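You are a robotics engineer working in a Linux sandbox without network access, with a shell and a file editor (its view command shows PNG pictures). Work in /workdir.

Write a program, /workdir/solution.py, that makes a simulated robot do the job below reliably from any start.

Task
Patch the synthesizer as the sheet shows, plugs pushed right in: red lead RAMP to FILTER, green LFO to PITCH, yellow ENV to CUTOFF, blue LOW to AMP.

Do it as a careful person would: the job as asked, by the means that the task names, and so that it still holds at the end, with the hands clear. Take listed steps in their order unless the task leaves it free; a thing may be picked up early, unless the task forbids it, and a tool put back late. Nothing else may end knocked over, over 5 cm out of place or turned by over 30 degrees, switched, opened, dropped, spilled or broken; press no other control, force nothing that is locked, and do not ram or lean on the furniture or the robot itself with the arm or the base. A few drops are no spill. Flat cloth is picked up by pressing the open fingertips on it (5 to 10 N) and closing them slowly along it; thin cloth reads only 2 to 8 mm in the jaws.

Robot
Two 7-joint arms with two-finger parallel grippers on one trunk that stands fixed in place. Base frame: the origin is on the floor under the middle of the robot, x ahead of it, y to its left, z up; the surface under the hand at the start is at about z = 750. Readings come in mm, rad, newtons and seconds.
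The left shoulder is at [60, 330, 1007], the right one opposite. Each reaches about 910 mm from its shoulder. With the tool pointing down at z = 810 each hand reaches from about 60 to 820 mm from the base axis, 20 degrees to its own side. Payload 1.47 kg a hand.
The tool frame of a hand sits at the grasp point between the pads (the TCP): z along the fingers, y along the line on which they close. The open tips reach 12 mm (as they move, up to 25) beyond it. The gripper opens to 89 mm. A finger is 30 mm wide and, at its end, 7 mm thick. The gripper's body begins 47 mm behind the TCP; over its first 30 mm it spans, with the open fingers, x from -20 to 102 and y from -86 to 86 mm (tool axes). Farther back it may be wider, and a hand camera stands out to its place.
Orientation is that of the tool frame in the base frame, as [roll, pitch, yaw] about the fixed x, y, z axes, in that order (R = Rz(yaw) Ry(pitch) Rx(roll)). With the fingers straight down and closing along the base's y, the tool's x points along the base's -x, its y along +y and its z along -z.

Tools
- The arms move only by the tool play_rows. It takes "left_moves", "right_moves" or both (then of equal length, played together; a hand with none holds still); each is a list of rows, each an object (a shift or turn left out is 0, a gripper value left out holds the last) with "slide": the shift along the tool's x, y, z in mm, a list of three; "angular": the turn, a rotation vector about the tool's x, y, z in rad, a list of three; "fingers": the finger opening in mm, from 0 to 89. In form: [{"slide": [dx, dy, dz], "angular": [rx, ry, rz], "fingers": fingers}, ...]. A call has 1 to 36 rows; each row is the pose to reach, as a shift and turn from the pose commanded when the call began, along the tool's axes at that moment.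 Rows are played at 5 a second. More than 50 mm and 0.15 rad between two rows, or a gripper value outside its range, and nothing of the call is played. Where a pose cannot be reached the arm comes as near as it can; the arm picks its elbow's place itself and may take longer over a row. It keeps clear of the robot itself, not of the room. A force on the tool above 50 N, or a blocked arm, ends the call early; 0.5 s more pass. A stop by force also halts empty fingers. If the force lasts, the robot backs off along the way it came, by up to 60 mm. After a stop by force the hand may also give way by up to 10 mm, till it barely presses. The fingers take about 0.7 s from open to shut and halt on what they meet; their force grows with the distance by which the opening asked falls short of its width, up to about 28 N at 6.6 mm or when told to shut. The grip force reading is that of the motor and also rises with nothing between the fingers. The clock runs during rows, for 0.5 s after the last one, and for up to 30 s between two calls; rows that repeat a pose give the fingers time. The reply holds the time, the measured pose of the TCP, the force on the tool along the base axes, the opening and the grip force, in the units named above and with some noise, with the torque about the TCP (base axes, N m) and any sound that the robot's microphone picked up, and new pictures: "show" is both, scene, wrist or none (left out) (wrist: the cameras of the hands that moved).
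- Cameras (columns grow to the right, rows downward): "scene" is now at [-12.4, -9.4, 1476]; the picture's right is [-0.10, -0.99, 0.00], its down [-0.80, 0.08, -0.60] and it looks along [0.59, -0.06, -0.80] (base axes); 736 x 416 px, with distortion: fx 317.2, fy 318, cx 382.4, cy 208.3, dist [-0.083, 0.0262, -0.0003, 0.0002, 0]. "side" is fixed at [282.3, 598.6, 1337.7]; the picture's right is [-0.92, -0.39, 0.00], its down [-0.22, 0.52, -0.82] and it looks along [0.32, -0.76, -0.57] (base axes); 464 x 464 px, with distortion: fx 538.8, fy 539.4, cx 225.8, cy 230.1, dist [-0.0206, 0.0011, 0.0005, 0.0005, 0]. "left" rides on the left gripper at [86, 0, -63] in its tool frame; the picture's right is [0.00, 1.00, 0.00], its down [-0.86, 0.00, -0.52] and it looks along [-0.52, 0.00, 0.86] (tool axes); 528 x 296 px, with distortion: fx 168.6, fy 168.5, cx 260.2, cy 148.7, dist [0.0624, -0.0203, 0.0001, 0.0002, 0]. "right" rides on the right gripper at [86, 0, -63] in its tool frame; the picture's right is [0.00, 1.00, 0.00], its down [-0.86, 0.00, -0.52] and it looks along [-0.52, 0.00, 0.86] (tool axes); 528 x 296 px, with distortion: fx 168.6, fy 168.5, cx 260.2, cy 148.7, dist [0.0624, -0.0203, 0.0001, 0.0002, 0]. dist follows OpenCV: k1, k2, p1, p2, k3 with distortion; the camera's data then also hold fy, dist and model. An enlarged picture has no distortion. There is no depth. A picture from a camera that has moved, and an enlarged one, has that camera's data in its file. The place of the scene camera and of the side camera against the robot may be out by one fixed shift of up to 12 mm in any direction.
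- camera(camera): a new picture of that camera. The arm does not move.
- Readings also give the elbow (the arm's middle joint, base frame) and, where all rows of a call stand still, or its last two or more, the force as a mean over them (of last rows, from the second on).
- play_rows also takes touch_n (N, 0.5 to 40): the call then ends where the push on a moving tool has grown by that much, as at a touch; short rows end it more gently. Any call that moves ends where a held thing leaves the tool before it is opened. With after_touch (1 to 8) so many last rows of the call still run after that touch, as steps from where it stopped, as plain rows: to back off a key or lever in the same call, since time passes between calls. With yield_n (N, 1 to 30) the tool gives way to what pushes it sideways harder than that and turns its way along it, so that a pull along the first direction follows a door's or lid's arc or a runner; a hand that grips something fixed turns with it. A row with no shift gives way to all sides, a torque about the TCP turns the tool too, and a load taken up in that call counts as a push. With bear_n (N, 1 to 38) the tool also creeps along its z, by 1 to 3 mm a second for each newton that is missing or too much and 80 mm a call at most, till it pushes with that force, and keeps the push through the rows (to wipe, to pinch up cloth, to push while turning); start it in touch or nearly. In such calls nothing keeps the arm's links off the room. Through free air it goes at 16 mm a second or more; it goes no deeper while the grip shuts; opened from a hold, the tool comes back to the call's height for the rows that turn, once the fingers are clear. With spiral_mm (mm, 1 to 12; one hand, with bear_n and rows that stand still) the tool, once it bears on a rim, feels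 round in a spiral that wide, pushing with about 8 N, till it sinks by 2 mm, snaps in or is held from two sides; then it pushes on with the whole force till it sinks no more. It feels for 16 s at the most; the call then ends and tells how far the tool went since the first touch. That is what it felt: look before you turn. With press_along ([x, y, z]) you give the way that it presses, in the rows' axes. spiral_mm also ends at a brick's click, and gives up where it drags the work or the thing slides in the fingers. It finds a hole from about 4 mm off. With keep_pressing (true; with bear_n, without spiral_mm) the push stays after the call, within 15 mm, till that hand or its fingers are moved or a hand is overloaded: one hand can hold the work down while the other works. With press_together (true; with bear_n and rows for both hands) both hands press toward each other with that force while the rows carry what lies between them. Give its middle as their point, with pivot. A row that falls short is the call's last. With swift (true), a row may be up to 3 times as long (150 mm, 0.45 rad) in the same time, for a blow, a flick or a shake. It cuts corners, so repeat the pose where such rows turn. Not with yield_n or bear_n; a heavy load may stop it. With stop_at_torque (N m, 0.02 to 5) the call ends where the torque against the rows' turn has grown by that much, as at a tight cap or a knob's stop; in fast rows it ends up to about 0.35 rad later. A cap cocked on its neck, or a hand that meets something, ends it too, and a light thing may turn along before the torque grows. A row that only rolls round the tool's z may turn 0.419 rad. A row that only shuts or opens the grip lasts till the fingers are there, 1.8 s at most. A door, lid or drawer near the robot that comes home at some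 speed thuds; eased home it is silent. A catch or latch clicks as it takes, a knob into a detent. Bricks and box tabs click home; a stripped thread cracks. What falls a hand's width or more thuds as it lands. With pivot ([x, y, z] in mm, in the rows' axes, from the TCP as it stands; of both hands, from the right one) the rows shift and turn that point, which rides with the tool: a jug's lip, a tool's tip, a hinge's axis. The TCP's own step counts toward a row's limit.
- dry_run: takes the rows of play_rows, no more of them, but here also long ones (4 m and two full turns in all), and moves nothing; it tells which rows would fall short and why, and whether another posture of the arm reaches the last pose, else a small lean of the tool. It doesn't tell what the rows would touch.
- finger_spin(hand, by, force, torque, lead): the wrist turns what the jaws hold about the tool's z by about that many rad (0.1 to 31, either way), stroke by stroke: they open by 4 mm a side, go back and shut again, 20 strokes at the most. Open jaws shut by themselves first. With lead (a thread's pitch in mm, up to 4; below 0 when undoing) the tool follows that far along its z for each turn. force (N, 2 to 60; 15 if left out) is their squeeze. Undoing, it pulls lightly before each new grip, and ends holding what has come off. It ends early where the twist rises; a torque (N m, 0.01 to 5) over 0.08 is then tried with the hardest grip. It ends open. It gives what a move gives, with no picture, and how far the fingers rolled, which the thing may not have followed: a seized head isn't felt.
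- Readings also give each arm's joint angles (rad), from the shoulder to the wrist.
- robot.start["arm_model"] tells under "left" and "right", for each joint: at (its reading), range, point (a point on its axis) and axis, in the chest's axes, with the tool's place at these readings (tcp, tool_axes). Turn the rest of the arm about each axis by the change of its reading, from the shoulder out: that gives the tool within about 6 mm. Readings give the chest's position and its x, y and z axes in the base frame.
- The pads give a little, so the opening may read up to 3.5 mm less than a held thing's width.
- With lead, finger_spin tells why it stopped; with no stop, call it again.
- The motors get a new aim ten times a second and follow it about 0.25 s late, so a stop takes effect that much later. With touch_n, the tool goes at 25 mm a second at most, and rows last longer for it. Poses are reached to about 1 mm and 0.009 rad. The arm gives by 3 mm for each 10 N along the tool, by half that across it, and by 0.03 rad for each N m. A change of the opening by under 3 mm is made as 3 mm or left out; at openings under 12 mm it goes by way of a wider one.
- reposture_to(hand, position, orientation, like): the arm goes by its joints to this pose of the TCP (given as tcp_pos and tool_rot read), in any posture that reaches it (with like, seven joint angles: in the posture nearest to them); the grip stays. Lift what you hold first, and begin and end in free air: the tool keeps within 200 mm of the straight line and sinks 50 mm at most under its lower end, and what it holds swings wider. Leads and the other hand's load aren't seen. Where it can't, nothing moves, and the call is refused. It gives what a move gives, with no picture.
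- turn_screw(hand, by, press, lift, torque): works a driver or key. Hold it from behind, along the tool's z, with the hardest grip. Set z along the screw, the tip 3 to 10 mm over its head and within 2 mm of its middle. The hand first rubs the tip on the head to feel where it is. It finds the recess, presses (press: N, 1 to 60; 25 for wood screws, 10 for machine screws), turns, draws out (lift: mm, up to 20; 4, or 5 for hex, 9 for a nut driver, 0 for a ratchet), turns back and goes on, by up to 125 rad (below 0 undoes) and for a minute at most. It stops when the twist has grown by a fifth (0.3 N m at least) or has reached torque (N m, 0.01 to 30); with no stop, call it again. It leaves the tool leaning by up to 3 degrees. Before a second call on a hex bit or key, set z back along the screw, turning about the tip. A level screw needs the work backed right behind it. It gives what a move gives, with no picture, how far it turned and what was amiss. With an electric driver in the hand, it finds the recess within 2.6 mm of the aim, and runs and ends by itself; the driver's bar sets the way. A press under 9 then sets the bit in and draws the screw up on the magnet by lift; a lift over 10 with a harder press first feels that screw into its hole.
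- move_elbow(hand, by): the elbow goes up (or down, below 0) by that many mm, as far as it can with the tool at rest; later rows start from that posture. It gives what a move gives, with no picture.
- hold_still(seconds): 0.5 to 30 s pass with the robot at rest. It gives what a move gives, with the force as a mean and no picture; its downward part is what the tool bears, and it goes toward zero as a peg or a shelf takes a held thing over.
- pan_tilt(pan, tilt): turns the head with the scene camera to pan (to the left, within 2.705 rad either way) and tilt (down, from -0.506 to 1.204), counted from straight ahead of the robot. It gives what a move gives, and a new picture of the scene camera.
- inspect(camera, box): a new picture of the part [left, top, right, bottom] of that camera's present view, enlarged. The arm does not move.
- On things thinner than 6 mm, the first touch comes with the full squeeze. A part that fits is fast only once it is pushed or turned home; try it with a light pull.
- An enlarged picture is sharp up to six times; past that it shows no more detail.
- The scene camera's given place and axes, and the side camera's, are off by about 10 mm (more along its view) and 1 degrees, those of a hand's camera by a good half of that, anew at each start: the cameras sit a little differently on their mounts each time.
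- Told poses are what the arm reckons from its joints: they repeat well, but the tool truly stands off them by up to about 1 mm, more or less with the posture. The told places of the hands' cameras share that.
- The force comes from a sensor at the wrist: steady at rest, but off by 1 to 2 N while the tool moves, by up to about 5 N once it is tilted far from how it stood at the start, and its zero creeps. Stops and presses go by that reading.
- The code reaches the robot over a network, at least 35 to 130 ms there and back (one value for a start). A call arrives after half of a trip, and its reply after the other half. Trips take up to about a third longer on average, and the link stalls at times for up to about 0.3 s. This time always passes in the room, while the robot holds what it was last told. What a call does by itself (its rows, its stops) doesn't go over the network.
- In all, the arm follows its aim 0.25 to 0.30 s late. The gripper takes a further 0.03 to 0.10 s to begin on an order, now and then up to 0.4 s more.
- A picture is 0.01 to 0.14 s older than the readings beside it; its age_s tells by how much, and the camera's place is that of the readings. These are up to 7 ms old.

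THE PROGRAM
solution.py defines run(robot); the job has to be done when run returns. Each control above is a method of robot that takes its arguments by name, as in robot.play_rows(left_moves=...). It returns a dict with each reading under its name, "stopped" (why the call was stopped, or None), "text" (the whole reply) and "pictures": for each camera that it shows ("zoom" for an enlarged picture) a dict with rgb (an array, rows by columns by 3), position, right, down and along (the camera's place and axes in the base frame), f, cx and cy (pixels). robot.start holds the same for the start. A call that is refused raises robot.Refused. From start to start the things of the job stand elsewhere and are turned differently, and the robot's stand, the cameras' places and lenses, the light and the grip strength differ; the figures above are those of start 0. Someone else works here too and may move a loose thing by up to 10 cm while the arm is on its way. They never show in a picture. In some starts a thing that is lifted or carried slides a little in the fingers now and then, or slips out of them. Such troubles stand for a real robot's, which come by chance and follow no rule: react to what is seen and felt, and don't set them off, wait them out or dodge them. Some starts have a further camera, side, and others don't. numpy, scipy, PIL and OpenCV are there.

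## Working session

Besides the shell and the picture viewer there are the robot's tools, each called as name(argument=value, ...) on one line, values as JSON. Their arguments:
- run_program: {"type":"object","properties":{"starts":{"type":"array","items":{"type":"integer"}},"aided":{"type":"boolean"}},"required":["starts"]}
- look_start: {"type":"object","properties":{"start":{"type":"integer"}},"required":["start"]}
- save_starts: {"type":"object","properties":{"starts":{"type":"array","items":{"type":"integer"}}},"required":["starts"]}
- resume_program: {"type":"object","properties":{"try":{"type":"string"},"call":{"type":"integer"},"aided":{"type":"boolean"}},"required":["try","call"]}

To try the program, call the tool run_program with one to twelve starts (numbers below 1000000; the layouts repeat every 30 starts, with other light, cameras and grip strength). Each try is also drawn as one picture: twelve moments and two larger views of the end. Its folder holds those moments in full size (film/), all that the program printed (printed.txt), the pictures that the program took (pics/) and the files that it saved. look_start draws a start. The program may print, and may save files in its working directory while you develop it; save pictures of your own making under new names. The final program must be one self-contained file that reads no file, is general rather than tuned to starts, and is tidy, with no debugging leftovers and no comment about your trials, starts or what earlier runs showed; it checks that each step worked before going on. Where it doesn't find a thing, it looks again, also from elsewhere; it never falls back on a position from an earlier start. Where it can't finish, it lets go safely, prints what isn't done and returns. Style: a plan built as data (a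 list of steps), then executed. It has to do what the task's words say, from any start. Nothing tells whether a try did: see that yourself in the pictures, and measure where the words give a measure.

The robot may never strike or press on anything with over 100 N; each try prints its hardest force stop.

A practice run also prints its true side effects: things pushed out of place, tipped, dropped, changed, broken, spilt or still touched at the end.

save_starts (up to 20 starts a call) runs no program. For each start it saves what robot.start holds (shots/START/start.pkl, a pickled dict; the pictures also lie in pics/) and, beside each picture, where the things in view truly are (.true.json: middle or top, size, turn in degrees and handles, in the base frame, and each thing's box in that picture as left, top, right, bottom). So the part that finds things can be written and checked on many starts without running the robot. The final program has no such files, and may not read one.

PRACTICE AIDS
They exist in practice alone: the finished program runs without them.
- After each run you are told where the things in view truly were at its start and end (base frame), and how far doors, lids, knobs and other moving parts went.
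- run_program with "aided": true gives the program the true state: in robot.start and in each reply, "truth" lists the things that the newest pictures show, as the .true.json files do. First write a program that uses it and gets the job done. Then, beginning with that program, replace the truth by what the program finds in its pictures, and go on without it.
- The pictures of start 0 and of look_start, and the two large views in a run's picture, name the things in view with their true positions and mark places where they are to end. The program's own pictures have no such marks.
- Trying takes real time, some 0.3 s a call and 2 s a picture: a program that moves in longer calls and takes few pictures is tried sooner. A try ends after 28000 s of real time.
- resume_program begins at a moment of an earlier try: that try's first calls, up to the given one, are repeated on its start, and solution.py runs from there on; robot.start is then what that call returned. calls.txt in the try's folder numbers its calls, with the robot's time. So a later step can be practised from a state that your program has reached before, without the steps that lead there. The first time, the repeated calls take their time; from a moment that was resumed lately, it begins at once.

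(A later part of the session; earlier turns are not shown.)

```bash
cd /workdir; ls; wc -l src/*.py solution.py; diff solution.py tmp/sol_035.py && echo same; cat src/g_job.py
```

```text
__pycache__
dev
pics
runs
shots
solution.py
src
start0
tmp
   174 src/a_head.py
   263 src/b_arm.py
    89 src/c_view.py
   163 src/d_panel.py
   155 src/e_plugs.py
   150 src/f_bench.py
   793 src/g_job.py
    42 src/t_survey.py
    29 src/y_exp.py
     7 src/y_force.py
     9 src/y_pd.py
    85 src/z_dev.py
  1787 solution.py
  3746 total
same


# ---------------------------------------------------------------- ways to hold a plug

Move = namedtuple("Move", "colour jack partner tied")  # partner: the lead's other jack; tied: its plug is in
Grip = namedtuple("Grip", "lean start roll opening depth")
Grasp = namedtuple("Grasp", "cost hand plug grip direct")  # direct: the plug can be pushed in from this grip

PAD_START = 5.0  # from the plug's shoulder to the pads
# Leans in degrees, with their costs. A plug held by one end of its barrel can only be put elsewhere.
LEANS = {9: 0.0, 15: 0.2, 3: 0.5, 21: 0.8, -12: 1.0, -25: 2.0, 180: 1.0, 195: 1.5}
HOLDS = [(lean, PAD_START, cost) for lean, cost in LEANS.items()] + list(product((0, 180), (-20.0, 17.0), (3.0,)))
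RELEASE = 24.0   # the opening that lets go of a seated plug
HANG = 1210.0    # the height of the hand at which a lead hangs free
DETOUR = 7.0     # the cost of putting a plug down to take it anew
HOVER = 95.0     # the height over its seat from which a plug is aimed
FIRM = 28.0      # the force that pushes a plug home
GIVE = 28.0      # the arm gives by less than this under that force
TETHER = 285.0   # how far a held plug's boot may go from that of the seated one
RUN_IN = {110.0: 0.0, 65.0: 2.0, 0.0: 6.0}  # lengths of the level way to the place over a jack, with their costs


def held_with(grip):
    return plug_in_hand(grip.lean, grip.depth, grip.start)


def grip_pose(grip, plug):
    level = np.cross(plug.tail, UP) * np.sign(np.cos(grip.lean))
    return pose_for(held_with(grip), plug, turn(plug.tail * grip.roll) @ level)


def grip_chain(grip, plug):
    """Two poses from which the hand's camera sees a plug from either side, and the pose that grips it."""
    pos, rot = grip_pose(grip, plug)
    return [(pos + rot @ [0, aside, -125], rot) for aside in (35, -35)] + [(pos, rot)]


def grips_for(plug, boxes, floor):
    """For each hold the grip that stands clearest of the things around a plug, with its cost."""
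    for lean, start, cost in HOLDS:
        ways = []
        for roll, opening, depth in product((0, 10, -10), (28, 20), (6.0, 3.5)):
            grip = Grip(lean * DEG, start, roll * DEG, opening, depth)
            pos, rot = grip_pose(grip, plug)
            points = placed(hull(opening), pos + np.outer((0, 20, 50), UP), rot)
            gap = gaps(points, boxes).min()
            if gap > 0.5 and points[..., 2].min() > floor:
                ways.append((abs(roll) / 10 + (28 - opening) / 10 + (6 - depth) / 2 + max(7 - gap, 0) / 2, grip))
        if ways:
            yield min(ways)[0] + cost, min(ways)[1]


def forward(rot):
    """The level direction in which the fingers point."""
    return unit(rot[:, 2] * [1, 1, 0])


def way_out(rot):
    """The shift that takes the open fingers off a seated plug."""
    return 12 * UP - 32 * forward(rot)


def loop_side(move):
    """The azimuth on the panel toward which a lead's loop should fall: to the back, or else to the left."""
    side = np.cross(UP, JACKS[move.jack] - JACKS[move.partner])
    return azimuth_of(side * np.sign(side @ [1, 0.3, 0]))


def measure_plug(silhouettes, guesses, bench):
    """The loose plug that several views show near the first of the guesses that has one."""
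    def fitted(guess):
        fit, _ = fit_plug(silhouettes, guess, lying_on(underside(guess), 10.0, 0.4))
        for level in (bench.panel.table, bench.panel.z):
            if level - 8 < underside(fit) < level + 4:
                fit, _ = fit_plug(silhouettes, fit, lying_on(level, 0.2, 0.2))
        return fit

    for first in map(fitted, guesses):
        plug = max(first, fitted(end_for_end(first)), key=lambda fit: sum(s.likeness(fit) for s in silhouettes))
        seated = any(dist(middle(plug), middle(bench.socket(jack))) < 2 * RADIUS for jack in bench.seated)
        if not seated and sum(silhouette.likeness(plug) > LIKE_A_PLUG for silhouette in silhouettes) >= 2:
            return plug
    raise Trouble("the hand's camera does not show the plug where it was seen")


def measure_held(silhouette, plug, across):
    """The plug that the hand's camera shows between the pads, near the one expected; they close along `across`."""
    def doubts(fit):
        shift = middle(fit) - middle(plug)
        return [shift @ across, fit.tail @ across / 0.03, *(shift / 3), *((fit.tail - plug.tail) / 0.3)]
    return fit_plug([silhouette], plug, doubts)[0]


# ---------------------------------------------------------------- the job

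class Job:
    """The robot at its bench, and the things it can do there.

    misses holds the places and hands of grasps that failed, refusals the jacks and finger directions of
    pushes that failed, laid the far ends laid out so far, and blocked the jacks that a cord may lie on.
    """

    WHOLE_TABLE = around(np.array([560.0, 0.0, 780.0]), 300, 520)
    # Looks at the panel for a hand's camera: azimuths (as for the left hand), tilts, and the distance.
    STATIONS = [((-75, -60, -45), (70, 60), 250), ((-90, -60, -30), (5, 15, 25), 210), ((45, 30, 15), (60, 50), 230)]

    def __init__(self, robot):
        self.link, self.scene, self.pans = Link(robot), None, cycle((0.0, -0.25, 0.25))
        self.hands = [Hand(self.link, side) for side in SIDES]
        right = self.hands[1]
        self.bench = Bench(wall=min(right.read("elbow")[1] - 72, right.arm.point[1, 1] - 135))
        self.ready, self.misses, self.refusals, self.laid, self.blocked = False, [], [], [], set()

    def other(self, hand):
        return self.hands[hand is self.hands[0]]

    def boxes(self, hand):
        """All that this hand has to keep clear of."""
        return self.bench.obstacles() + self.other(hand).boxes()

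    def among_loops(self, pos, rot):
        """A cost for poses in which a hand may hook the loop of a seated lead."""
        return np.maximum(-gaps(placed(Hand.COARSE, pos, rot), self.bench.loops()).min(1), 0) / 12

    def go(self, hand, chains, costs=None, extra=None):
        """Take a hand to the first pose of the best chain of poses, and give that chain's index."""
        costs = np.zeros(len(chains)) if costs is None else costs
        return hand.travel(chains, costs, self.boxes(hand), extra or self.among_loops)

    def park(self, hand):
        """Take an empty hand up and aside, out of the scene camera's view of the table."""
        place = np.array([340.0, hand.sign * 345.0, 1130.0])
        if dist(hand.pose[0], place) > 20:
            self.rise(hand)
            self.go(hand, [[(place, tool_axes(0, 0))]])

    def rise(self, hand):
        """Take a hand up above the table and the leads' loops; if it hooks one, draw it out and go on."""
        height = TABLE_Z + (CASE_HEIGHT + LOOP + 30 if self.bench.seated else 200)
        for _ in range(3):
            pos = hand.pose[0]
            if pos[2] > height - 10 or not hand.shift((height - pos[2]) * UP, touch=GENTLE):
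                return
            hand.shift(-25 * UP, touch=GENTLE)
            hand.shift(-50 * hand.pose[1][:, 2], touch=GENTLE)

    # ---- looking

    def find_panel(self):
        """Search the whole table for the panel; give a view of the table and one of the panel."""
        panel, wide = self.bench.panel, self.scene.look(self.WHOLE_TABLE)
        pose = panel.search(wide, np.array([580.0, 0.0, 0.0]), 330, 40 * DEG)
        if pose is None:
            raise Trouble("the synthesizer is not in view")
        close = self.scene.look(panel.outline(35, pose))
        sighting = panel.sight(close, pose[:3], 60)
        if sighting is None:
            raise Trouble("the synthesizer's jacks are not in view")
        panel.pose = sighting[0]
        return wide, close

    def views_around(self, hand):
        """Views of the panel from several sides, by a hand's camera."""
        panel = self.bench.panel
        for azimuths, tilts, distance in self.STATIONS:
            ways = list(product(enumerate(azimuths), enumerate(tilts)))
            axes = [tool_axes(panel.yaw + hand.sign * azimuth * DEG, tilt * DEG) for (_, azimuth), (_, tilt) in ways]
            self.go(hand, [[hand.camera.aim(panel.to_base([-20, 0, 0]), distance, rot)] for rot in axes],
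                    [(i + j) / 2 for (i, _), (j, _) in ways])
            yield hand.camera.look(panel.outline(25))
        self.park(hand)

    def calibrate(self):
        """Look at the panel from all sides, and fit the cameras' mountings to its known pattern."""
        bench = self.bench
        panel = bench.panel = Panel()
        picture = self.link.call("pan_tilt", pan=next(self.pans), tilt=0.9)["pictures"]["scene"]
        self.scene = Camera(self.link, "scene", picture)
        wide, close = self.find_panel()
        bench.wall = panel.pose[1] - WALL_AWAY
        bench.find_leads(wide)
        seen = [(close, panel.sight(close, panel.pose, 15))]
        views = [view for hand in self.hands for view in self.views_around(hand)]
        poses = [sighting[0] for view in views if (sighting := panel.sight(view, panel.pose, 90))]
        panel.pose = np.median(poses or [panel.pose], 0)
        seen += [(view, panel.sight(view, panel.pose, 25)) for view in views]
        for stage in range(3):
            if stage:
                seen = [(view, panel.sight(view, panel.pose, 15)) for view, _ in seen]
            sightings = [(view, *sighting[1:]) for view, sighting in seen if sighting]
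            counts = Counter(view.camera for view, _, _ in sightings)
            if not counts[self.scene] or min(counts[hand.camera] for hand in self.hands) < 2:
                raise Trouble("the panel was seen too seldom to calibrate the cameras")
            if panel.calibrate(sightings) > panel.TOLERANCE:
                raise Trouble("the views of the panel do not agree")
            if stage == 1:
                panel.learn(sightings)
        bench.edge, bench.wall = panel.pose[:2] - (EDGE_AWAY, WALL_AWAY)
        self.ready = True

    def survey(self):
        """See where the synthesizer and the leads are and which plugs are in. If that fails, calibrate anew."""
        bench, self.ready = self.bench, False
        wide, close = self.find_panel()
        bench.check_seated(close)
        bench.find_leads(wide)
        self.ready = True

    def take_stock(self):
        """Open the hands, take them clear and look at the table."""
        for hand in self.hands:
            self.set_down(hand, hand.pose[0] * [1, 1, 0] + TABLE_Z * UP, hand.pose[1])
            if not 18 < hand.read("opening") < 40:
                hand.grip(30)
            self.park(hand)
        if self.ready:
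            self.survey()

    def look_down(self, target, height, size):
        """Look straight down at a place with the hand that gets there best; give that hand and the view."""
        def effort(hand):
            chains = [[pose] for pose in hand.camera.above(target, height)]
            return hand.efforts(chains, self.boxes(hand)).min() - hand.sign * self.bench.panel.to_panel(target)[1] / 100

        hand = min(self.hands, key=effort)
        self.park(self.other(hand))
        poses = hand.camera.above(target, height)
        self.go(hand, [[pose] for pose in poses])
        return hand, hand.camera.look(around(target, size))

    def seek(self, colour):
        """Look round the synthesizer from above for a loose plug; give the likeliest."""
        bench, spotted = self.bench, []
        for x, y in ((-60, 0), (60, 190), (60, -190), (-220, 190), (-220, -190)):
            target = bench.panel.to_base([x, y, -CASE_HEIGHT])
            hand, view = self.look_down(target, 400, 190)
            spotted += [(likeness, plug) for likeness, plug in bench.spot(Silhouette(view, colour, target))
                        if dist(plug.shoulder, target) < 260]
            if any(likeness > LIKE_A_PLUG for likeness, _ in spotted):
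                break
        self.park(hand)
        if not spotted:
            raise Trouble(f"no loose {colour} plug is to be seen")
        return max(spotted, key=lambda item: item[0])[1]

    # ---- planning

    def seats(self, held, move):
        """Poses that seat a held plug and leave the fingers a way out: their costs, and chains that lead to them.

        A lead's loop falls ahead of the hand that brings its second plug, and should not cover a jack still needed.
        """
        bench, costs, chains = self.bench, [], []
        case, things = bench.case() + bench.furniture(), bench.things(bench.socket(move.jack))
        things += plug_boxes(bench.socket(move.partner)) * move.tied
        loop_weight = (3 if move.tied else 0.5) * (move.colour != PATCH[-1][0])
        for azimuth in np.arange(-105, 106, 7.5) * DEG:
            pos, rot = pose_for(held, bench.socket(move.jack), heading(bench.panel.yaw + azimuth - np.pi / 2))
            points = placed(hull(RELEASE), pos + np.outer((0, 0.5, 1), way_out(rot)), rot)
            gap = min(gaps(points, things).min(), 3 * gaps(points, case).min())
            if gap > 2:
                refused = sum(jack == move.jack and way @ forward(rot) > 0.9 for jack, way in self.refusals)
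                astray = max(abs(azimuth - loop_side(move)) - 40 * DEG, 0)
                costs.append(max(12 - gap, 0) / 4 + loop_weight * astray + min(refused, 2))
                chains.append([(pos + HOVER * UP, rot), (pos, rot)])
        return np.array(costs), chains

    def seat_cost(self, hand, lean, move):
        """The cost of going on to the jack with a plug held at this lean; DETOUR at the most."""
        costs, chains = self.seats(plug_in_hand(lean, 6.0, PAD_START), move)
        return min([DETOUR, *(costs + hand.efforts(chains, self.bench.obstacles()))])

    def missed(self, plug):
        """The hands that have failed to take this plug."""
        return [hand for place, hand in self.misses if dist(place, middle(plug)) < 18]

    def best_grasp(self, hands, plugs, move):
        """The best way for one of the hands to take one of the plugs, straight to the jack if it can; or None.

        A lead that may run under the synthesizer is left to the hand on its side, so that the other can help.
        """
        bench, ways = self.bench, []
        for plug in plugs:
            pads = spine(plug, (5, 20, 35))[:, None] + np.outer((-12, 0, 12), unit(np.cross(plug.tail, UP)))
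            cost = 6 * bench.crowding(pads.reshape(-1, 3), move.colour, 14) + 2 * len(self.missed(plug))
            floor, boxes = min(bench.panel.table, underside(plug)) + 0.3, bench.case() + bench.things(plug)
            ways += [(cost + more, plug, grip) for more, grip in grips_for(plug, boxes, floor)]
        grasps = []
< truncated lines 314-526 >
...ve failed at both plugs.
        """
        taken_at = hand.pose
        try:
            if move.tied:
                toward = unit(self.bench.boot(move.partner) - hand.pose[0])
                caught = hand.shift(100 * UP + 20 * toward, step=12.0, touch=GENTLE)
            else:
                caught = (self.raise_lead(hand, GENTLE)
                          and not any(self.tip_case(hand, end) for end in (CASE_FRONT, CASE_BACK)))
            if caught and (move.tied or len(self.misses) < 4 or self.raise_lead(hand, 3 * GENTLE)):
                raise Trouble("the cord is caught")
        except Trouble:
            self.set_down(hand, *taken_at)
            raise
        return not caught

    # ---- carrying

    def tether(self, hand, move):
        """A cost for poses that would pull on the lead's other end, or turn the held plug's boot down."""
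        ends = [(spine(end, [-PIN - 20])[0], CORD - 30) for end in self.bench.loose[move.colour][:1]]
        if move.tied:
            ends = [(self.bench.boot(move.partner), TETHER)]

        def cost(pos, rot):
            boot, tail = placed(spine(hand.held, [BARREL + BOOT]), pos, rot)[:, 0], rot @ hand.held.tail
            pull = sum(np.maximum(dist(boot, end) - length, 0) for end, length in ends)
            return pull / 8 + 3 * np.maximum(-tail[:, 2] - 0.2, 0)
        return cost

    def hanging_from(self, hand):
        """A cost for poses from which the hanging lead would drag on the table or sweep over the synthesizer."""
        top = LOOP if self.bench.seated else 25
        zones = self.bench.things() + [self.bench.panel.box((-110, -150, -60), (110, 150, top))]

        def cost(pos, rot):
            cord = placed(spine(hand.held, [90]), pos, rot) - np.outer((150, 280, 400), UP)
            return np.maximum(30 - gaps(cord, zones).min(1), 0) / 30 + np.maximum(HANG - 50 - pos[:, 2], 0) / 20
        return cost

    def across_cord(self, seats, end):
        """A cost for each seating pose in which the hand would stand over the cord that trails to this end."""
        angles = np.array([abs(wrap(azimuth_of(end - pos) - azimuth_of(-rot[:, 2]))) for _, (pos, rot) in seats])
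        return np.maximum(75 * DEG - angles, 0) * 5

    def lay_out(self, hand, move):
        """Lay the hanging lead's far end on the free table, with its tail toward the jack."""
        bench, ways = self.bench, []
        bench.loose[move.colour] = []
        floor = bench.socket(move.jack).shoulder * [1, 1, 0] + UP * (bench.panel.table + RADIUS)
        bearings = np.arange(-54, 55, 9) * DEG
        ends = [Plug(floor - 205 * tail, tail) for tail in map(heading, bench.panel.yaw + bearings)]
        costs = self.lying_costs(ends, Move(move.colour, move.partner, move.jack, True)) + np.abs(bearings) / 2
        for colour, earlier in self.laid:
            costs += [2 * (colour == move.colour and dist(end.shoulder, earlier) < 50) for end in ends]
        seat_costs, seats = self.seats(hand.held, move)
        seat_costs += hand.efforts(seats, self.boxes(hand))
        for cost, end in zip(costs, ends):
            onward, ahead = min([(2 * DETOUR, 0.0), *zip(seat_costs + self.across_cord(seats, end.shoulder),
                                                         (azimuth_of(rot[:, 2]) for _, (_, rot) in seats))])
            for part in (1.0, 0.5, 0.0) if cost < np.inf else ():
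                tip = (spine(end, [-PIN - 10])[0] - 110 * heading(part * ahead)) * [1, 1, 0]
                chain = [(tip + along * end.tail + z * UP, tool_axes(part * ahead, 30 * DEG))
                         for along, z in ((-30, HANG - 20), (60, 1075), (160, 990))]
                ways.append((chain, cost + onward - part, end))
        if not ways:
            raise Trouble("there is no free place for the lead's far end")
        chains, costs, ends = zip(*sorted(ways, key=lambda way: way[1]))
        best = self.go(hand, chains, costs, self.hanging_from(hand))
        hand.play([{}] * 8)
        for pose in chains[best][1:]:
            hand.slide(*pose, step=15.0)
        bench.loose[move.colour] = [ends[best]]
        self.laid.append((move.colour, ends[best].shoulder))

    def carry(self, hand, move):
        """Bring the held plug upright over its jack.

        A lead's second plug comes in level, so that the hand does not press down the loops of the other leads.
        """
        (costs, seats), tether = self.seats(hand.held, move), self.tether(hand, move)
        if not move.tied:
            costs = costs + self.across_cord(seats, self.bench.loose[move.colour][0].shoulder)
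        if not move.tied or len(self.bench.seated) < 2:
            self.go(hand, seats, costs, tether)
            return
        chains = [[(pos - length * forward(rot), rot), (pos, rot), seat] for (pos, rot), seat in seats
                  for length in RUN_IN]
        best = self.go(hand, chains, np.add.outer(costs, list(RUN_IN.values())).ravel(),
                       lambda *pose: tether(*pose) + self.among_loops(*pose))
        hand.slide(*chains[best][1], step=12.0)

    def set_down(self, hand, pos, rot):
        """Lower the held plug to about this pose, till it touches, and let go."""
        if hand.held is not None:
            if hand.pose[0][2] > pos[2] + 60:
                hand.slide(pos + 50 * UP, rot, step=12.0, touch=GENTLE)
            if not hand.slide(pos - 5 * UP, rot, step=3.0, touch=GENTLE):
                hand.shift((TABLE_Z - hand.pose[0][2]) * UP, step=3.0, touch=GENTLE)
            hand.shift(UP * 1.5)
            hand.grip(28)

    def put_down(self, hand, move):
        """Lay the held plug on the free table, easy to take again and with its cord unfolded, and let go."""
        if gaps(hand.pose[0], self.bench.loops()) < 0:
            hand.shift(-110 * hand.pose[1][:, 2], touch=GENTLE)
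        bench, now, boot = self.bench, hand.plug, self.bench.boot(move.partner)
        plugs = [Plug(bench.panel.to_base([x, y, RADIUS - CASE_HEIGHT]), heading(azimuth * DEG))
                 for x, y, azimuth in product(range(-290, -49, 40), range(-320, 321, 40), (-35, 0, 35))]
        plugs = [plug for plug in plugs if gaps(spine(plug, (0, 45, 90)), bench.case()).min() > 40
                 and (not move.tied or dist(spine(plug, [BARREL + BOOT])[0], boot) < TETHER - 35)]
        away = np.array([dist(plug.shoulder, now.shoulder) / 200 + dist(plug.tail, now.tail) / 2 for plug in plugs])
        if move.tied:
            away += [3 * dist(plug.tail, heading(azimuth_of(boot - plug.shoulder))) for plug in plugs]
        for other in bench.loose[move.colour]:
            away += [abs(170 - dist(plug.shoulder, other.shoulder)) / 40 for plug in plugs]
        near = np.argsort(away)[:80]
        plugs = [plugs[i] for i in near]
        costs = np.minimum(away[near] + self.lying_costs(plugs, move), 50)
        poses = [pose_for(hand.held, plug, np.cross(plug.tail, UP) * np.sign(hand.held.tail[0])) for plug in plugs]
        best = self.go(hand, [[(pos + 110 * UP, rot), (pos, rot)] for pos, rot in poses], costs,
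                       self.tether(hand, move))
        self.set_down(hand, *poses[best])

    # ---- pushing in

    def sits_straight(self, hand, colour):
        """Whether the hand's camera shows a plug between the pads, and not clearly turned from how it was taken."""
        plug = hand.plug
        silhouette = Silhouette(hand.camera.look(around(middle(plug), 25, 25, 25)), colour, plug.shoulder)
        fits = [plug] + [measure_held(silhouette, way, hand.pose[1][:, 1]) for way in (plug, end_for_end(plug))]
        straight = max(silhouette.likeness(fit) for fit in fits if fit.tail @ plug.tail > np.cos(18 * DEG))
        return 0.3 < max(map(silhouette.likeness, fits)) < max(straight + 0.22, 0.8)

    def aim(self, hand, move):
        """See how the plug sits between the pads and where the jack is; give the pose that seats the plug.

        After a failed try the synthesizer has just been surveyed anew, so a jack out of sight is then felt for.
        """
        place, (pos, rot) = self.bench.socket(move.jack).shoulder, hand.pose
        tried = move.jack in dict(self.refusals)
        self.refusals.append((move.jack, forward(rot)))
        if not self.sits_straight(hand, move.colour):
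            raise Trouble(f"the {move.colour} plug has turned between the pads")
        for aside in (0, -7, 7):
            if aside:
                hand.slide(pos + aside * rot[:, 1] - 15 * UP, rot)
            view = hand.camera.look(around(place, 55))
            if min(Silhouette(view, colour, place).depth(place[None])[0] for colour in COLOURS) < 12:
                self.blocked.add(move.jack)
            seen = self.bench.panel.see_jack(view, move.jack)
            if seen is not None:
                return pose_for(hand.held, Plug(seen, UP), rot[:, 1])
        if not (tried or move.jack in self.blocked):
            raise Trouble(f"the {move.jack} jack is not where it was")
        return pose_for(hand.held, Plug(place, UP), rot[:, 1])

    def find_hole(self, hand, pos, rot):
        """Feel the pin's tip into the jack, so lightly that the plug does not turn between the pads."""
        def inside():
            return hand.pose[0][2] - pos[2] < PIN - 7

        for aside in (0, 6, -6):
            start = pos + aside * forward(rot)
            hand.slide(start + (PIN + 5) * UP, rot, step=4.0, touch=GENTLE)
            hand.slide(start + 15 * UP, rot, step=0.8, touch=3.0)
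            if inside() or hand.press(GENTLE, 7) or inside():
                return True
            hand.shift(6 * UP)
        return False

    def snaps(self, hand, pos):
        """Push the plug down firmly, feeling its way and then straight; tell whether it was heard to snap home."""
        if hand.pose[0][2] > pos[2] + 14:
            hand.press(FIRM - 3, 5)
            if self.link.heard("snap"):
                return True
        hand.shift((pos[2] - GIVE - hand.pose[0][2]) * UP, step=1.0, touch=FIRM)
        return self.link.heard("snap")

    def push_home(self, hand, pos, colour):
        """Push the plug right in. If it stops short, it may be askew or a cord under a finger: grip it anew, higher."""
        if self.snaps(hand, pos):
            return True
        if not 0 < hand.pose[0][2] - pos[2] < PIN - 9 or not self.sits_straight(hand, colour):
            return False
        plug, higher = hand.plug, hand.pose[0] + 7 * UP
        hand.grip(RELEASE - 4)
        hand.shift(15 * UP, step=5.0)
        hand.slide(higher, step=5.0)
        self.shut_on(hand, plug)
        return self.snaps(hand, pos + 7 * UP)

    def let_go(self, hand):
        """Open the fingers round a seated plug and draw them off it."""
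        hand.grip(RELEASE)
        hand.shift(way_out(hand.pose[1]), step=8.0)
        hand.shift(3 * way_out(hand.pose[1]) + 60 * UP, touch=GENTLE)

    def insert(self, hand, move):
        """Put the held plug into the jack below it, and let go."""
        bench, (pos, rot) = self.bench, self.aim(hand, move)
        bench.entered[move.jack] = move.colour
        try:
            free = not hand.slide(pos + (PIN + 12) * UP, rot, step=12.0, touch=1.5 * GENTLE)
            home = free and self.find_hole(hand, pos, rot) and self.push_home(hand, pos, move.colour)
        except Trouble:
            self.let_go(hand)
            raise
        if not home:
            hand.shift(40 * UP, step=4.0)
            hand.slide(pos + 110 * UP, rot)
            bench.vacate(move.jack)
            raise Trouble(f"the {move.colour} plug did not snap into {move.jack}")
        bench.seated[move.jack] = move.colour
        bench.home.add(move.jack)
        self.refusals.pop()
        self.blocked.discard(move.jack)
        self.let_go(hand)

    def take_lead(self, move):
        """Take hold of a lead; give the hand, the move that is now due, and whether the hand can go on to its jack.

        A plug that is in its jack but not right in comes out first. If no loose plug can be gripped,
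        the lead is to be laid out anew, held by its seated plug or by its cord.
        """
        loose = self.bench.loose
        if move.jack in self.bench.seated:
            return self.unplug(move), move, False
        if not (loose[move.colour] or move.tied):
            loose[move.colour] = [self.seek(move.colour)]
        grasp = self.best_grasp(self.hands, [plug for plug in loose[move.colour] if len(self.missed(plug)) < 2], move)
        if grasp is not None:
            return grasp.hand, move, self.pick_up(grasp, move)
        if not move.tied:
            return self.take_cord(move.colour), move, False
        move = Move(move.colour, move.partner, move.jack, False)
        return self.unplug(move), move, True

    def plug_in(self, colour, jack, partner):
        """Put a plug of a lead into a jack, or do what has to come first; its other plug belongs into partner."""
        if jack in self.blocked and jack not in self.bench.seated:
            return self.clear_jack(jack)
        hand, move, direct = self.take_lead(Move(colour, jack, partner, partner in self.bench.seated))
        try:
            gently = self.lift(hand, move)
            if not move.tied:
                self.lay_out(hand, move)
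            self.misses.clear()
            if direct and gently:
                self.carry(hand, move)
                self.insert(hand, move)
        finally:
            if hand.held is not None:
                self.put_down(hand, move)

    def is_in(self, colour, jack, partner):
        return jack in self.bench.home

    def is_calibrated(self):
        return self.ready


# ---------------------------------------------------------------- the plan

Step = namedtuple("Step", "text act is_done arguments")
ATTEMPTS = 12


def make_plan():
    """The leads in their order. The jack in the front row comes first: it leaves the far end well clear of the case."""
    plan = [Step("calibrate the cameras on the synthesizer's panel", Job.calibrate, Job.is_calibrated, ())]
    for colour, back, front in PATCH:
        plan += [Step(f"push a {colour} plug into {jack}", Job.plug_in, Job.is_in, (colour, jack, partner))
                 for jack, partner in ((front, back), (back, front))]
    return plan


def run(robot):
    """Carry out the first step that is not done, till all are; a step that fails is tried again."""
    job, plan, attempts = Job(robot), make_plan(), Counter()
    todo = plan
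    while todo and attempts[todo[0]] <= ATTEMPTS:
        try:
            job.take_stock()
            todo = [step for step in plan if not step.is_done(job, *step.arguments)]
            if todo and attempts[todo[0]] < ATTEMPTS:
                todo[0].act(job, *todo[0].arguments)
        except (Trouble, ValueError, IndexError, cv2.error) as trouble:
            print(f"{todo[0].text}: {trouble}")
        attempts.update(todo[:1])
    print("Not done: " + "; ".join(step.text for step in todo) if todo else "The synthesizer is patched.")
```

```bash
cd /workdir; sed -n 310,530p src/g_job.py; cat tmp/reachlay.py; python3 tmp/reachlay.py
```

```text
            costs[i] += 5 * bench.crowding(line, move.colour, 50) + max(30 - edge, 0) / 20 + max(80 - gap, 0) / 15
            costs[i] += np.inf if edge < 0 or gap < 10 else 0
        return costs

    # ---- taking hold

    def pick_up(self, grasp, move):
        """Look closely at a loose plug and take it; tell whether the hand can go on to the jack."""
        bench, colour = self.bench, move.colour
        hand, seen = grasp.hand, grasp.plug
        self.misses.append((middle(seen), hand))
        chain = grip_chain(grasp.grip, seen)
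        self.go(hand, [chain])

        def look(plug, size):
            return Silhouette(hand.camera.look(around(middle(plug), size)), colour, plug.shoulder)

        silhouettes = [look(seen, 60)]
        hand.slide(*chain[1])
        silhouettes.append(look(seen, 60))
        spotted = [(dist(middle(plug), middle(seen)), plug) for silhouette in silhouettes
                   for likeness, plug in spot_plugs(silhouette, lambda _: underside(seen)) if likeness > LIKE_A_PLUG]
        guesses = [plug for _, plug in sorted(spotted + [(25.0, seen)], key=lambda item: item[0])]
        plug = measure_plug(silhouettes, guesses, bench)
        others = [other for other in bench.loose[colour] if other is not seen]
        bench.loose[colour] = others + [plug]
        grasp = self.best_grasp([hand], [plug], move)
        if grasp is None:
            raise Trouble(f"there is no room for the fingers round the {colour} plug")
        pos, rot = grip_pose(grasp.grip, plug)
        if np.linalg.norm(turn_between(hand.pose[1], rot)) > 0.5:
            self.go(hand, [[(pos + 120 * UP, rot), (pos, rot)]])
        hand.slide(pos + 100 * UP, rot)
        hand.grip(grasp.grip.opening)
        hand.feel_to(pos + 35 * UP, rot)
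        self.close_on(hand, measure_plug(silhouettes + [look(plug, 45)], [plug], bench), grasp.grip)
        bench.loose[colour] = others
        return grasp.direct

    def close_on(self, hand, plug, grip):
        """Lower the open fingers round a plug, feeling for what it lies on, and shut them."""
        pos, rot = grip_pose(grip, plug)
        hand.feel_to(pos + 12 * UP, rot)
        clearance = placed(hull(grip.opening), pos, rot)[:, 2].min() - underside(plug)
        if hand.slide(pos - UP * (clearance + 2.5) * (clearance < 2.5), rot, step=1.5, touch=GENTLE):
            early = hand.pose[0][2] - (pos[2] - clearance)
            if early > 3.5:
                raise Trouble("a finger came down on something beside the plug")
            plug = Plug(plug.shoulder + UP * early, plug.tail)
            hand.shift(UP * 1.0)
        self.shut_on(hand, plug)

    def shut_on(self, hand, plug):
        opening = hand.grip(0)
        if abs(opening - 2 * RADIUS) > 2.5:
            raise Trouble(f"the fingers shut to {opening:.1f} mm, which is not a plug's barrel")
        hand.take(plug)

    def unplug(self, move):
        """Pull a plug out of its jack and bring it before the synthesizer; give the hand."""
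        bench, plug = self.bench, self.bench.socket(move.jack)
        front = -heading(bench.panel.yaw)
        costs, seats = self.seats(plug_in_hand(9 * DEG, 6.0, PAD_START), move)
        costs = costs + self.across_cord(seats, plug.shoulder + 200 * front)
        chains = [[(pos + way_out(rot) + lift * UP, rot) for lift in (110, 0)] + [(pos, rot)]
                  for _, (pos, rot) in seats]
        hand = min(self.hands, key=lambda hand: min([np.inf, *(costs + hand.efforts(chains, self.boxes(hand)))]))
        _, beside, seat = chains[self.go(hand, chains, costs)]
        self.refusals.append((move.jack, forward(seat[1])))
        hand.grip(RELEASE)
        hand.feel_to(*beside)
        was_home = move.jack in bench.home
        try:
            hand.feel_to(*seat)
            self.shut_on(hand, plug)
            hand.shift(42 * UP, step=2.0, touch=FIRM)
            if was_home and not self.link.heard("pop"):
                self.snaps(hand, seat[0])
                raise Trouble(f"the plug does not come out of {move.jack}")
        except Trouble:
            if not was_home:
                bench.vacate(move.jack)
            self.let_go(hand)
            raise
        self.refusals.pop()
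        bench.vacate(move.jack)
        hand.shift(90 * UP + 80 * front, step=12.0, touch=GENTLE)
        return hand

    def take_cord(self, colour):
        """Take a lead by its cord, near a plug that cannot be gripped; give the hand."""
        plug = min(self.bench.loose[colour], key=lambda plug: len(self.missed(plug)))
        away = 65 + 20 * len(self.missed(plug))
        self.misses.append((middle(plug), None))
        hand = self.pinch(middle(plug), [colour], away, 90)
        if hand is None:
            raise Trouble(f"there is no way to take hold of the {colour} lead")
        return hand

    def pinch(self, target, colours, away, slack):
        """Pinch a cord of one of these colours, about `away` from the target; give the hand, or None if none is there.

        The hand then counts as holding a plug that lies at the target, in line with the cord.
        """
        bench, ways = self.bench, []
        hand, view = self.look_down(target, 240, away + 60)
        points = {colour: Silhouette(view, colour, target).spread(target[2]) for colour in COLOURS}
        coloured, boxes = np.vstack(list(points.values())), bench.case() + bench.things()
        for point, along in (strand for colour in colours for strand in strands(points[colour])):
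            along = along * np.copysign(1, along @ (point - target))
            plug = Plug(point - along * (dist(point, target) + BARREL / 2), along)
            pos, off = point * [1, 1, 0] + UP * (bench.floor(point) + PAD_END + 8), abs(dist(point, target) - away)
            for rot in (tool_axes(azimuth_of(along) + back, 0) for back in (0, np.pi) if off < slack):
                x, y, _ = np.abs((coloured - point) @ rot).T
                crowded = ((x < PAD_HALF + 3) & (y > 6) & (y < RELEASE / 2 + 10)).sum() > 10
                gap = gaps(placed(hull(RELEASE), pos + np.outer((0, 20, 50), UP), rot), boxes).min()
                if gap > 0.5:
                    ways.append((off / 15 + 4 * crowded + max(6 - gap, 0) / 2, pos, rot, plug))
        if not ways:
            return None
        costs, places, axes, plugs = zip(*sorted(ways, key=lambda way: way[0])[:40])
        best = self.go(hand, [[(pos + 120 * UP, rot), (pos, rot)] for pos, rot in zip(places, axes)], costs)
        hand.grip(RELEASE)
        hand.feel_to(places[best], axes[best])
        hand.shift(-12 * UP, step=1.0, touch=GENTLE)
        hand.shift(0.7 * UP)
        if not 1.5 < hand.grip(0) < 2 * RADIUS + 2:
            raise Trouble("the fingers missed the cord")
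        hand.take(plugs[best])
        return hand

    def clear_jack(self, jack):
        """If a cord lies across a jack, lift it and let it fall to the back."""
        self.blocked.remove(jack)
        hand = self.pinch(self.bench.socket(jack).shoulder, set(self.bench.seated.values()), 0, 14)
        if hand is not None:
            hand.shift(120 * UP, step=6.0, touch=GENTLE)
            hand.shift(110 * heading(self.bench.panel.yaw), step=6.0, touch=GENTLE)
            hand.grip(30)
            hand.shift(80 * UP, touch=GENTLE)

    # ---- freeing a lead

    def raise_lead(self, hand, force):
        """Lift the held plug till its lead hangs, turning about the shoulder; tell whether the cord caught."""
        while hand.pose[0][2] < HANG - 10:
            pos, rot = hand.pose
            if pos[2] < TABLE_Z + 140:
                goal = pos * [1, 1, 0] + UP * (TABLE_Z + 150), rot
            else:
                arm = pos - hand.arm.point[1]
                angle = min(HANG - pos[2], 110) / np.hypot(*arm[:2])
                swing = turn(unit(np.cross(arm, UP)) * angle)
                goal = pos - arm + swing @ arm, swing @ rot
            if hand.slide(*goal, step=12.0, touch=force):
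                hand.shift(-15 * UP)
                return True
            if hand.pose[0][2] < pos[2] + 5:
                break
        return False

    def hold_case(self, hand, end):
        """Take the synthesizer's cheek on this hand's side by its front or back end."""
        panel = self.bench.panel
        rot, outward = tool_axes(panel.yaw + np.pi, 0), np.sign(end) * heading(panel.yaw)
        pos = panel.to_base([end, hand.sign * CHEEK_Y, -14]) + 25 * outward
        self.go(hand, [[(pos + 110 * UP, rot), (pos, rot)]])
        hand.feel_to(pos, rot)
        if not hand.slide(pos - 18 * outward, rot, step=1.5, touch=2.0) or not 7 < hand.grip(0) < 14:
            raise Trouble("the hand found no hold on the synthesizer's cheek")
        return outward

    def tip_case(self, hand, end):
        """Tip the synthesizer's front or back up with the other hand; tell whether this one's lead came free."""
        helper = self.other(hand)
        outward, (pos, rot) = self.hold_case(helper, end), helper.pose
        try:
            for _ in range(3):
                helper.shift(12 * UP, step=2.0)
                if not self.raise_lead(hand, GENTLE):
                    return True
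            return False
        finally:
            helper.slide(pos - 3 * UP, rot, step=2.0)
            helper.grip(30)
            helper.shift(15 * outward)
            self.park(helper)

    def lift(self, hand, move):
        """Lift the held plug, and with it a lead that has no end in a jack; tell whether that needed no hard pull.

        A hard pull may drag the synthesizer, so it is left till gentle ones have failed at both plugs.
        """
        taken_at = hand.pose
        try:
            if move.tied:
                toward = unit(self.bench.boot(move.partner) - hand.pose[0])
                caught = hand.shift(100 * UP + 20 * toward, step=12.0, touch=GENTLE)
            else:
                caught = (self.raise_lead(hand, GENTLE)
                          and not any(self.tip_case(hand, end) for end in (CASE_FRONT, CASE_BACK)))
            if caught and (move.tied or len(self.misses) < 4 or self.raise_lead(hand, 3 * GENTLE)):
                raise Trouble("the cord is caught")
        except Trouble:
            self.set_down(hand, *taken_at)
            raise
        return not caught

    # ---- carrying

    def tether(self, hand, move):
        """A cost for poses that would pull on the lead's other end, or turn the held plug's boot down."""
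        ends = [(spine(end, [-PIN - 20])[0], CORD - 30) for end in self.bench.loose[move.colour][:1]]
        if move.tied:
            ends = [(self.bench.boot(move.partner), TETHER)]

        def cost(pos, rot):
            boot, tail = placed(spine(hand.held, [BARREL + BOOT]), pos, rot)[:, 0], rot @ hand.held.tail
            pull = sum(np.maximum(dist(boot, end) - length, 0) for end, length in ends)
            return pull / 8 + 3 * np.maximum(-tail[:, 2] - 0.2, 0)
        return cost
import os; os.environ['OMP_NUM_THREADS']='1'; os.environ['OPENBLAS_NUM_THREADS']='1'
import sys; sys.path.insert(0,'/workdir/dev')
from lib import *
G=build(['a_head.py','b_arm.py','c_view.py','d_panel.py','e_plugs.py','f_bench.py','g_job.py']); globals().update({k:v for k,v in G.items() if k!='run'})
S=pickle.load(open('/workdir/shots/0/start.pkl','rb'))
class R:
    start=S
    class Refused(Exception): pass
class Stop(Exception): pass
def one(pose):
    out=[]
    for (colour,back,front) in PATCH:
      for hi in (0,1):
        j=Job(R()); b=j.bench; b.panel.pose=np.array(pose); b.edge,b.wall=np.array(pose[:2])-(335,540)
        b.sheet=(np.array([pose[0]+220,pose[1]-150,750]),turn([0,27*DEG,0])); b.cords={c:cKDTree(np.array([[2000.,0]])) for c in COLOURS}
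        for c,p,q in PATCH:
            if c==colour: break
            b.seated[p]=b.seated[q]=c
        for h in j.hands:
            q,ok=h.arm.solve(np.array([340.,h.sign*345,1130]),tool_axes(0,0),h.joints[None],30); j.link.now[h.side+'_joint angles']=q[0]
        h=j.hands[hi]; h.held=plug_in_hand(9*DEG,6,5); m=Move(colour,front,back,False)
        def go(hand,chains,costs,extra):
            e=hand.efforts(chains,j.boxes(hand))+costs; k=e.argmin(); c=chains[k]
            out.append(f"{front[:3]}{h.side[0]} {np.isfinite(e).sum():2}/{len(e)} {e.min():4.1f}"); raise Stop
        j.go=go
        try: j.lay_out(h,m)
        except Stop: pass
        except Trouble as t: out.append(f'{front[:3]}{h.side[0]} none')
    return str(pose[:2])+' '+' | '.join(out)
if __name__=='__main__':
    from multiprocessing import Pool
    with Pool(2) as P:
        for r in P.imap(one,[(503,-82,.05),(500,-140,0),(500,0,-.1),(500,80,.1),(540,-139,.03),(560,60,-.1),(600,-120,.1),(690,-130,-.1),(690,80,.1)]): print(r)
(503, -82) FILl 14/39  0.3 | FILr  6/39  2.3 | PITl 18/39  1.0 | PITr  5/39  4.3 | CUTl  1/39  7.9 | CUTr 13/39  1.3 | AMPl  0/39  inf | AMPr 13/39  1.3
(500, -140) FILl 14/39 -0.2 | FILr  9/39  1.1 | PITl 14/39  0.8 | PITr  6/39  2.7 | CUTl  0/39  inf | CUTr 12/39  2.4 | AMPl  0/33  inf | AMPr 11/33  2.8
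(500, 0) FILl 18/39 -0.6 | FILr  1/39  5.8 | PITl 13/39  1.7 | PITr  0/39  inf | CUTl  5/39  3.1 | CUTr 13/39  1.6 | AMPl  3/39  4.8 | AMPr 13/39  0.5
(500, 80) FILl 15/39  0.4 | FILr  0/39  inf | PITl 15/39  2.1 | PITr  0/39  inf | CUTl  8/39  1.7 | CUTr 13/39 -0.6 | AMPl  6/39  1.8 | AMPr 15/39 -0.7
(540, -139) FILl 14/39 -0.5 | FILr 14/39  0.3 | PITl 18/39  0.6 | PITr 12/39  1.3 | CUTl  0/39  inf | CUTr 16/39  0.9 | AMPl  0/39  inf | AMPr 17/39  1.1
(560, 60) FILl 19/39 -0.4 | FILr  3/39  4.2 | PITl 19/39  0.5 | PITr  1/39  6.1 | CUTl 15/39  0.3 | CUTr 18/39 -0.0 | AMPl 10/39  0.9 | AMPr 24/39 -0.8
(600, -120) FILl 22/39 -0.7 | FILr 23/39 -0.6 | PITl 26/39  0.3 | PITr 18/39  0.5 | CUTl  2/39  3.9 | CUTr 28/39 -0.5 | AMPl  3/39  3.9 | AMPr 26/39 -0.4
(690, -130) FILl 35/39 -0.9 | FILr 38/39  0.3 | PITl 37/39  0.0 | PITr 34/39  0.4 | CUTl 25/39  2.5 | CUTr 39/39 -0.2 | AMPl 22/39  2.5 | AMPr 38/39 -0.9
(690, 80) FILl 39/39 -0.9 | FILr 30/39  0.9 | PITl 39/39  0.0 | PITr 21/39  2.2 | CUTl 36/39  0.3 | CUTr 36/39 -0.8 | AMPl 29/39  0.2 | AMPr 36/39 -0.8
```

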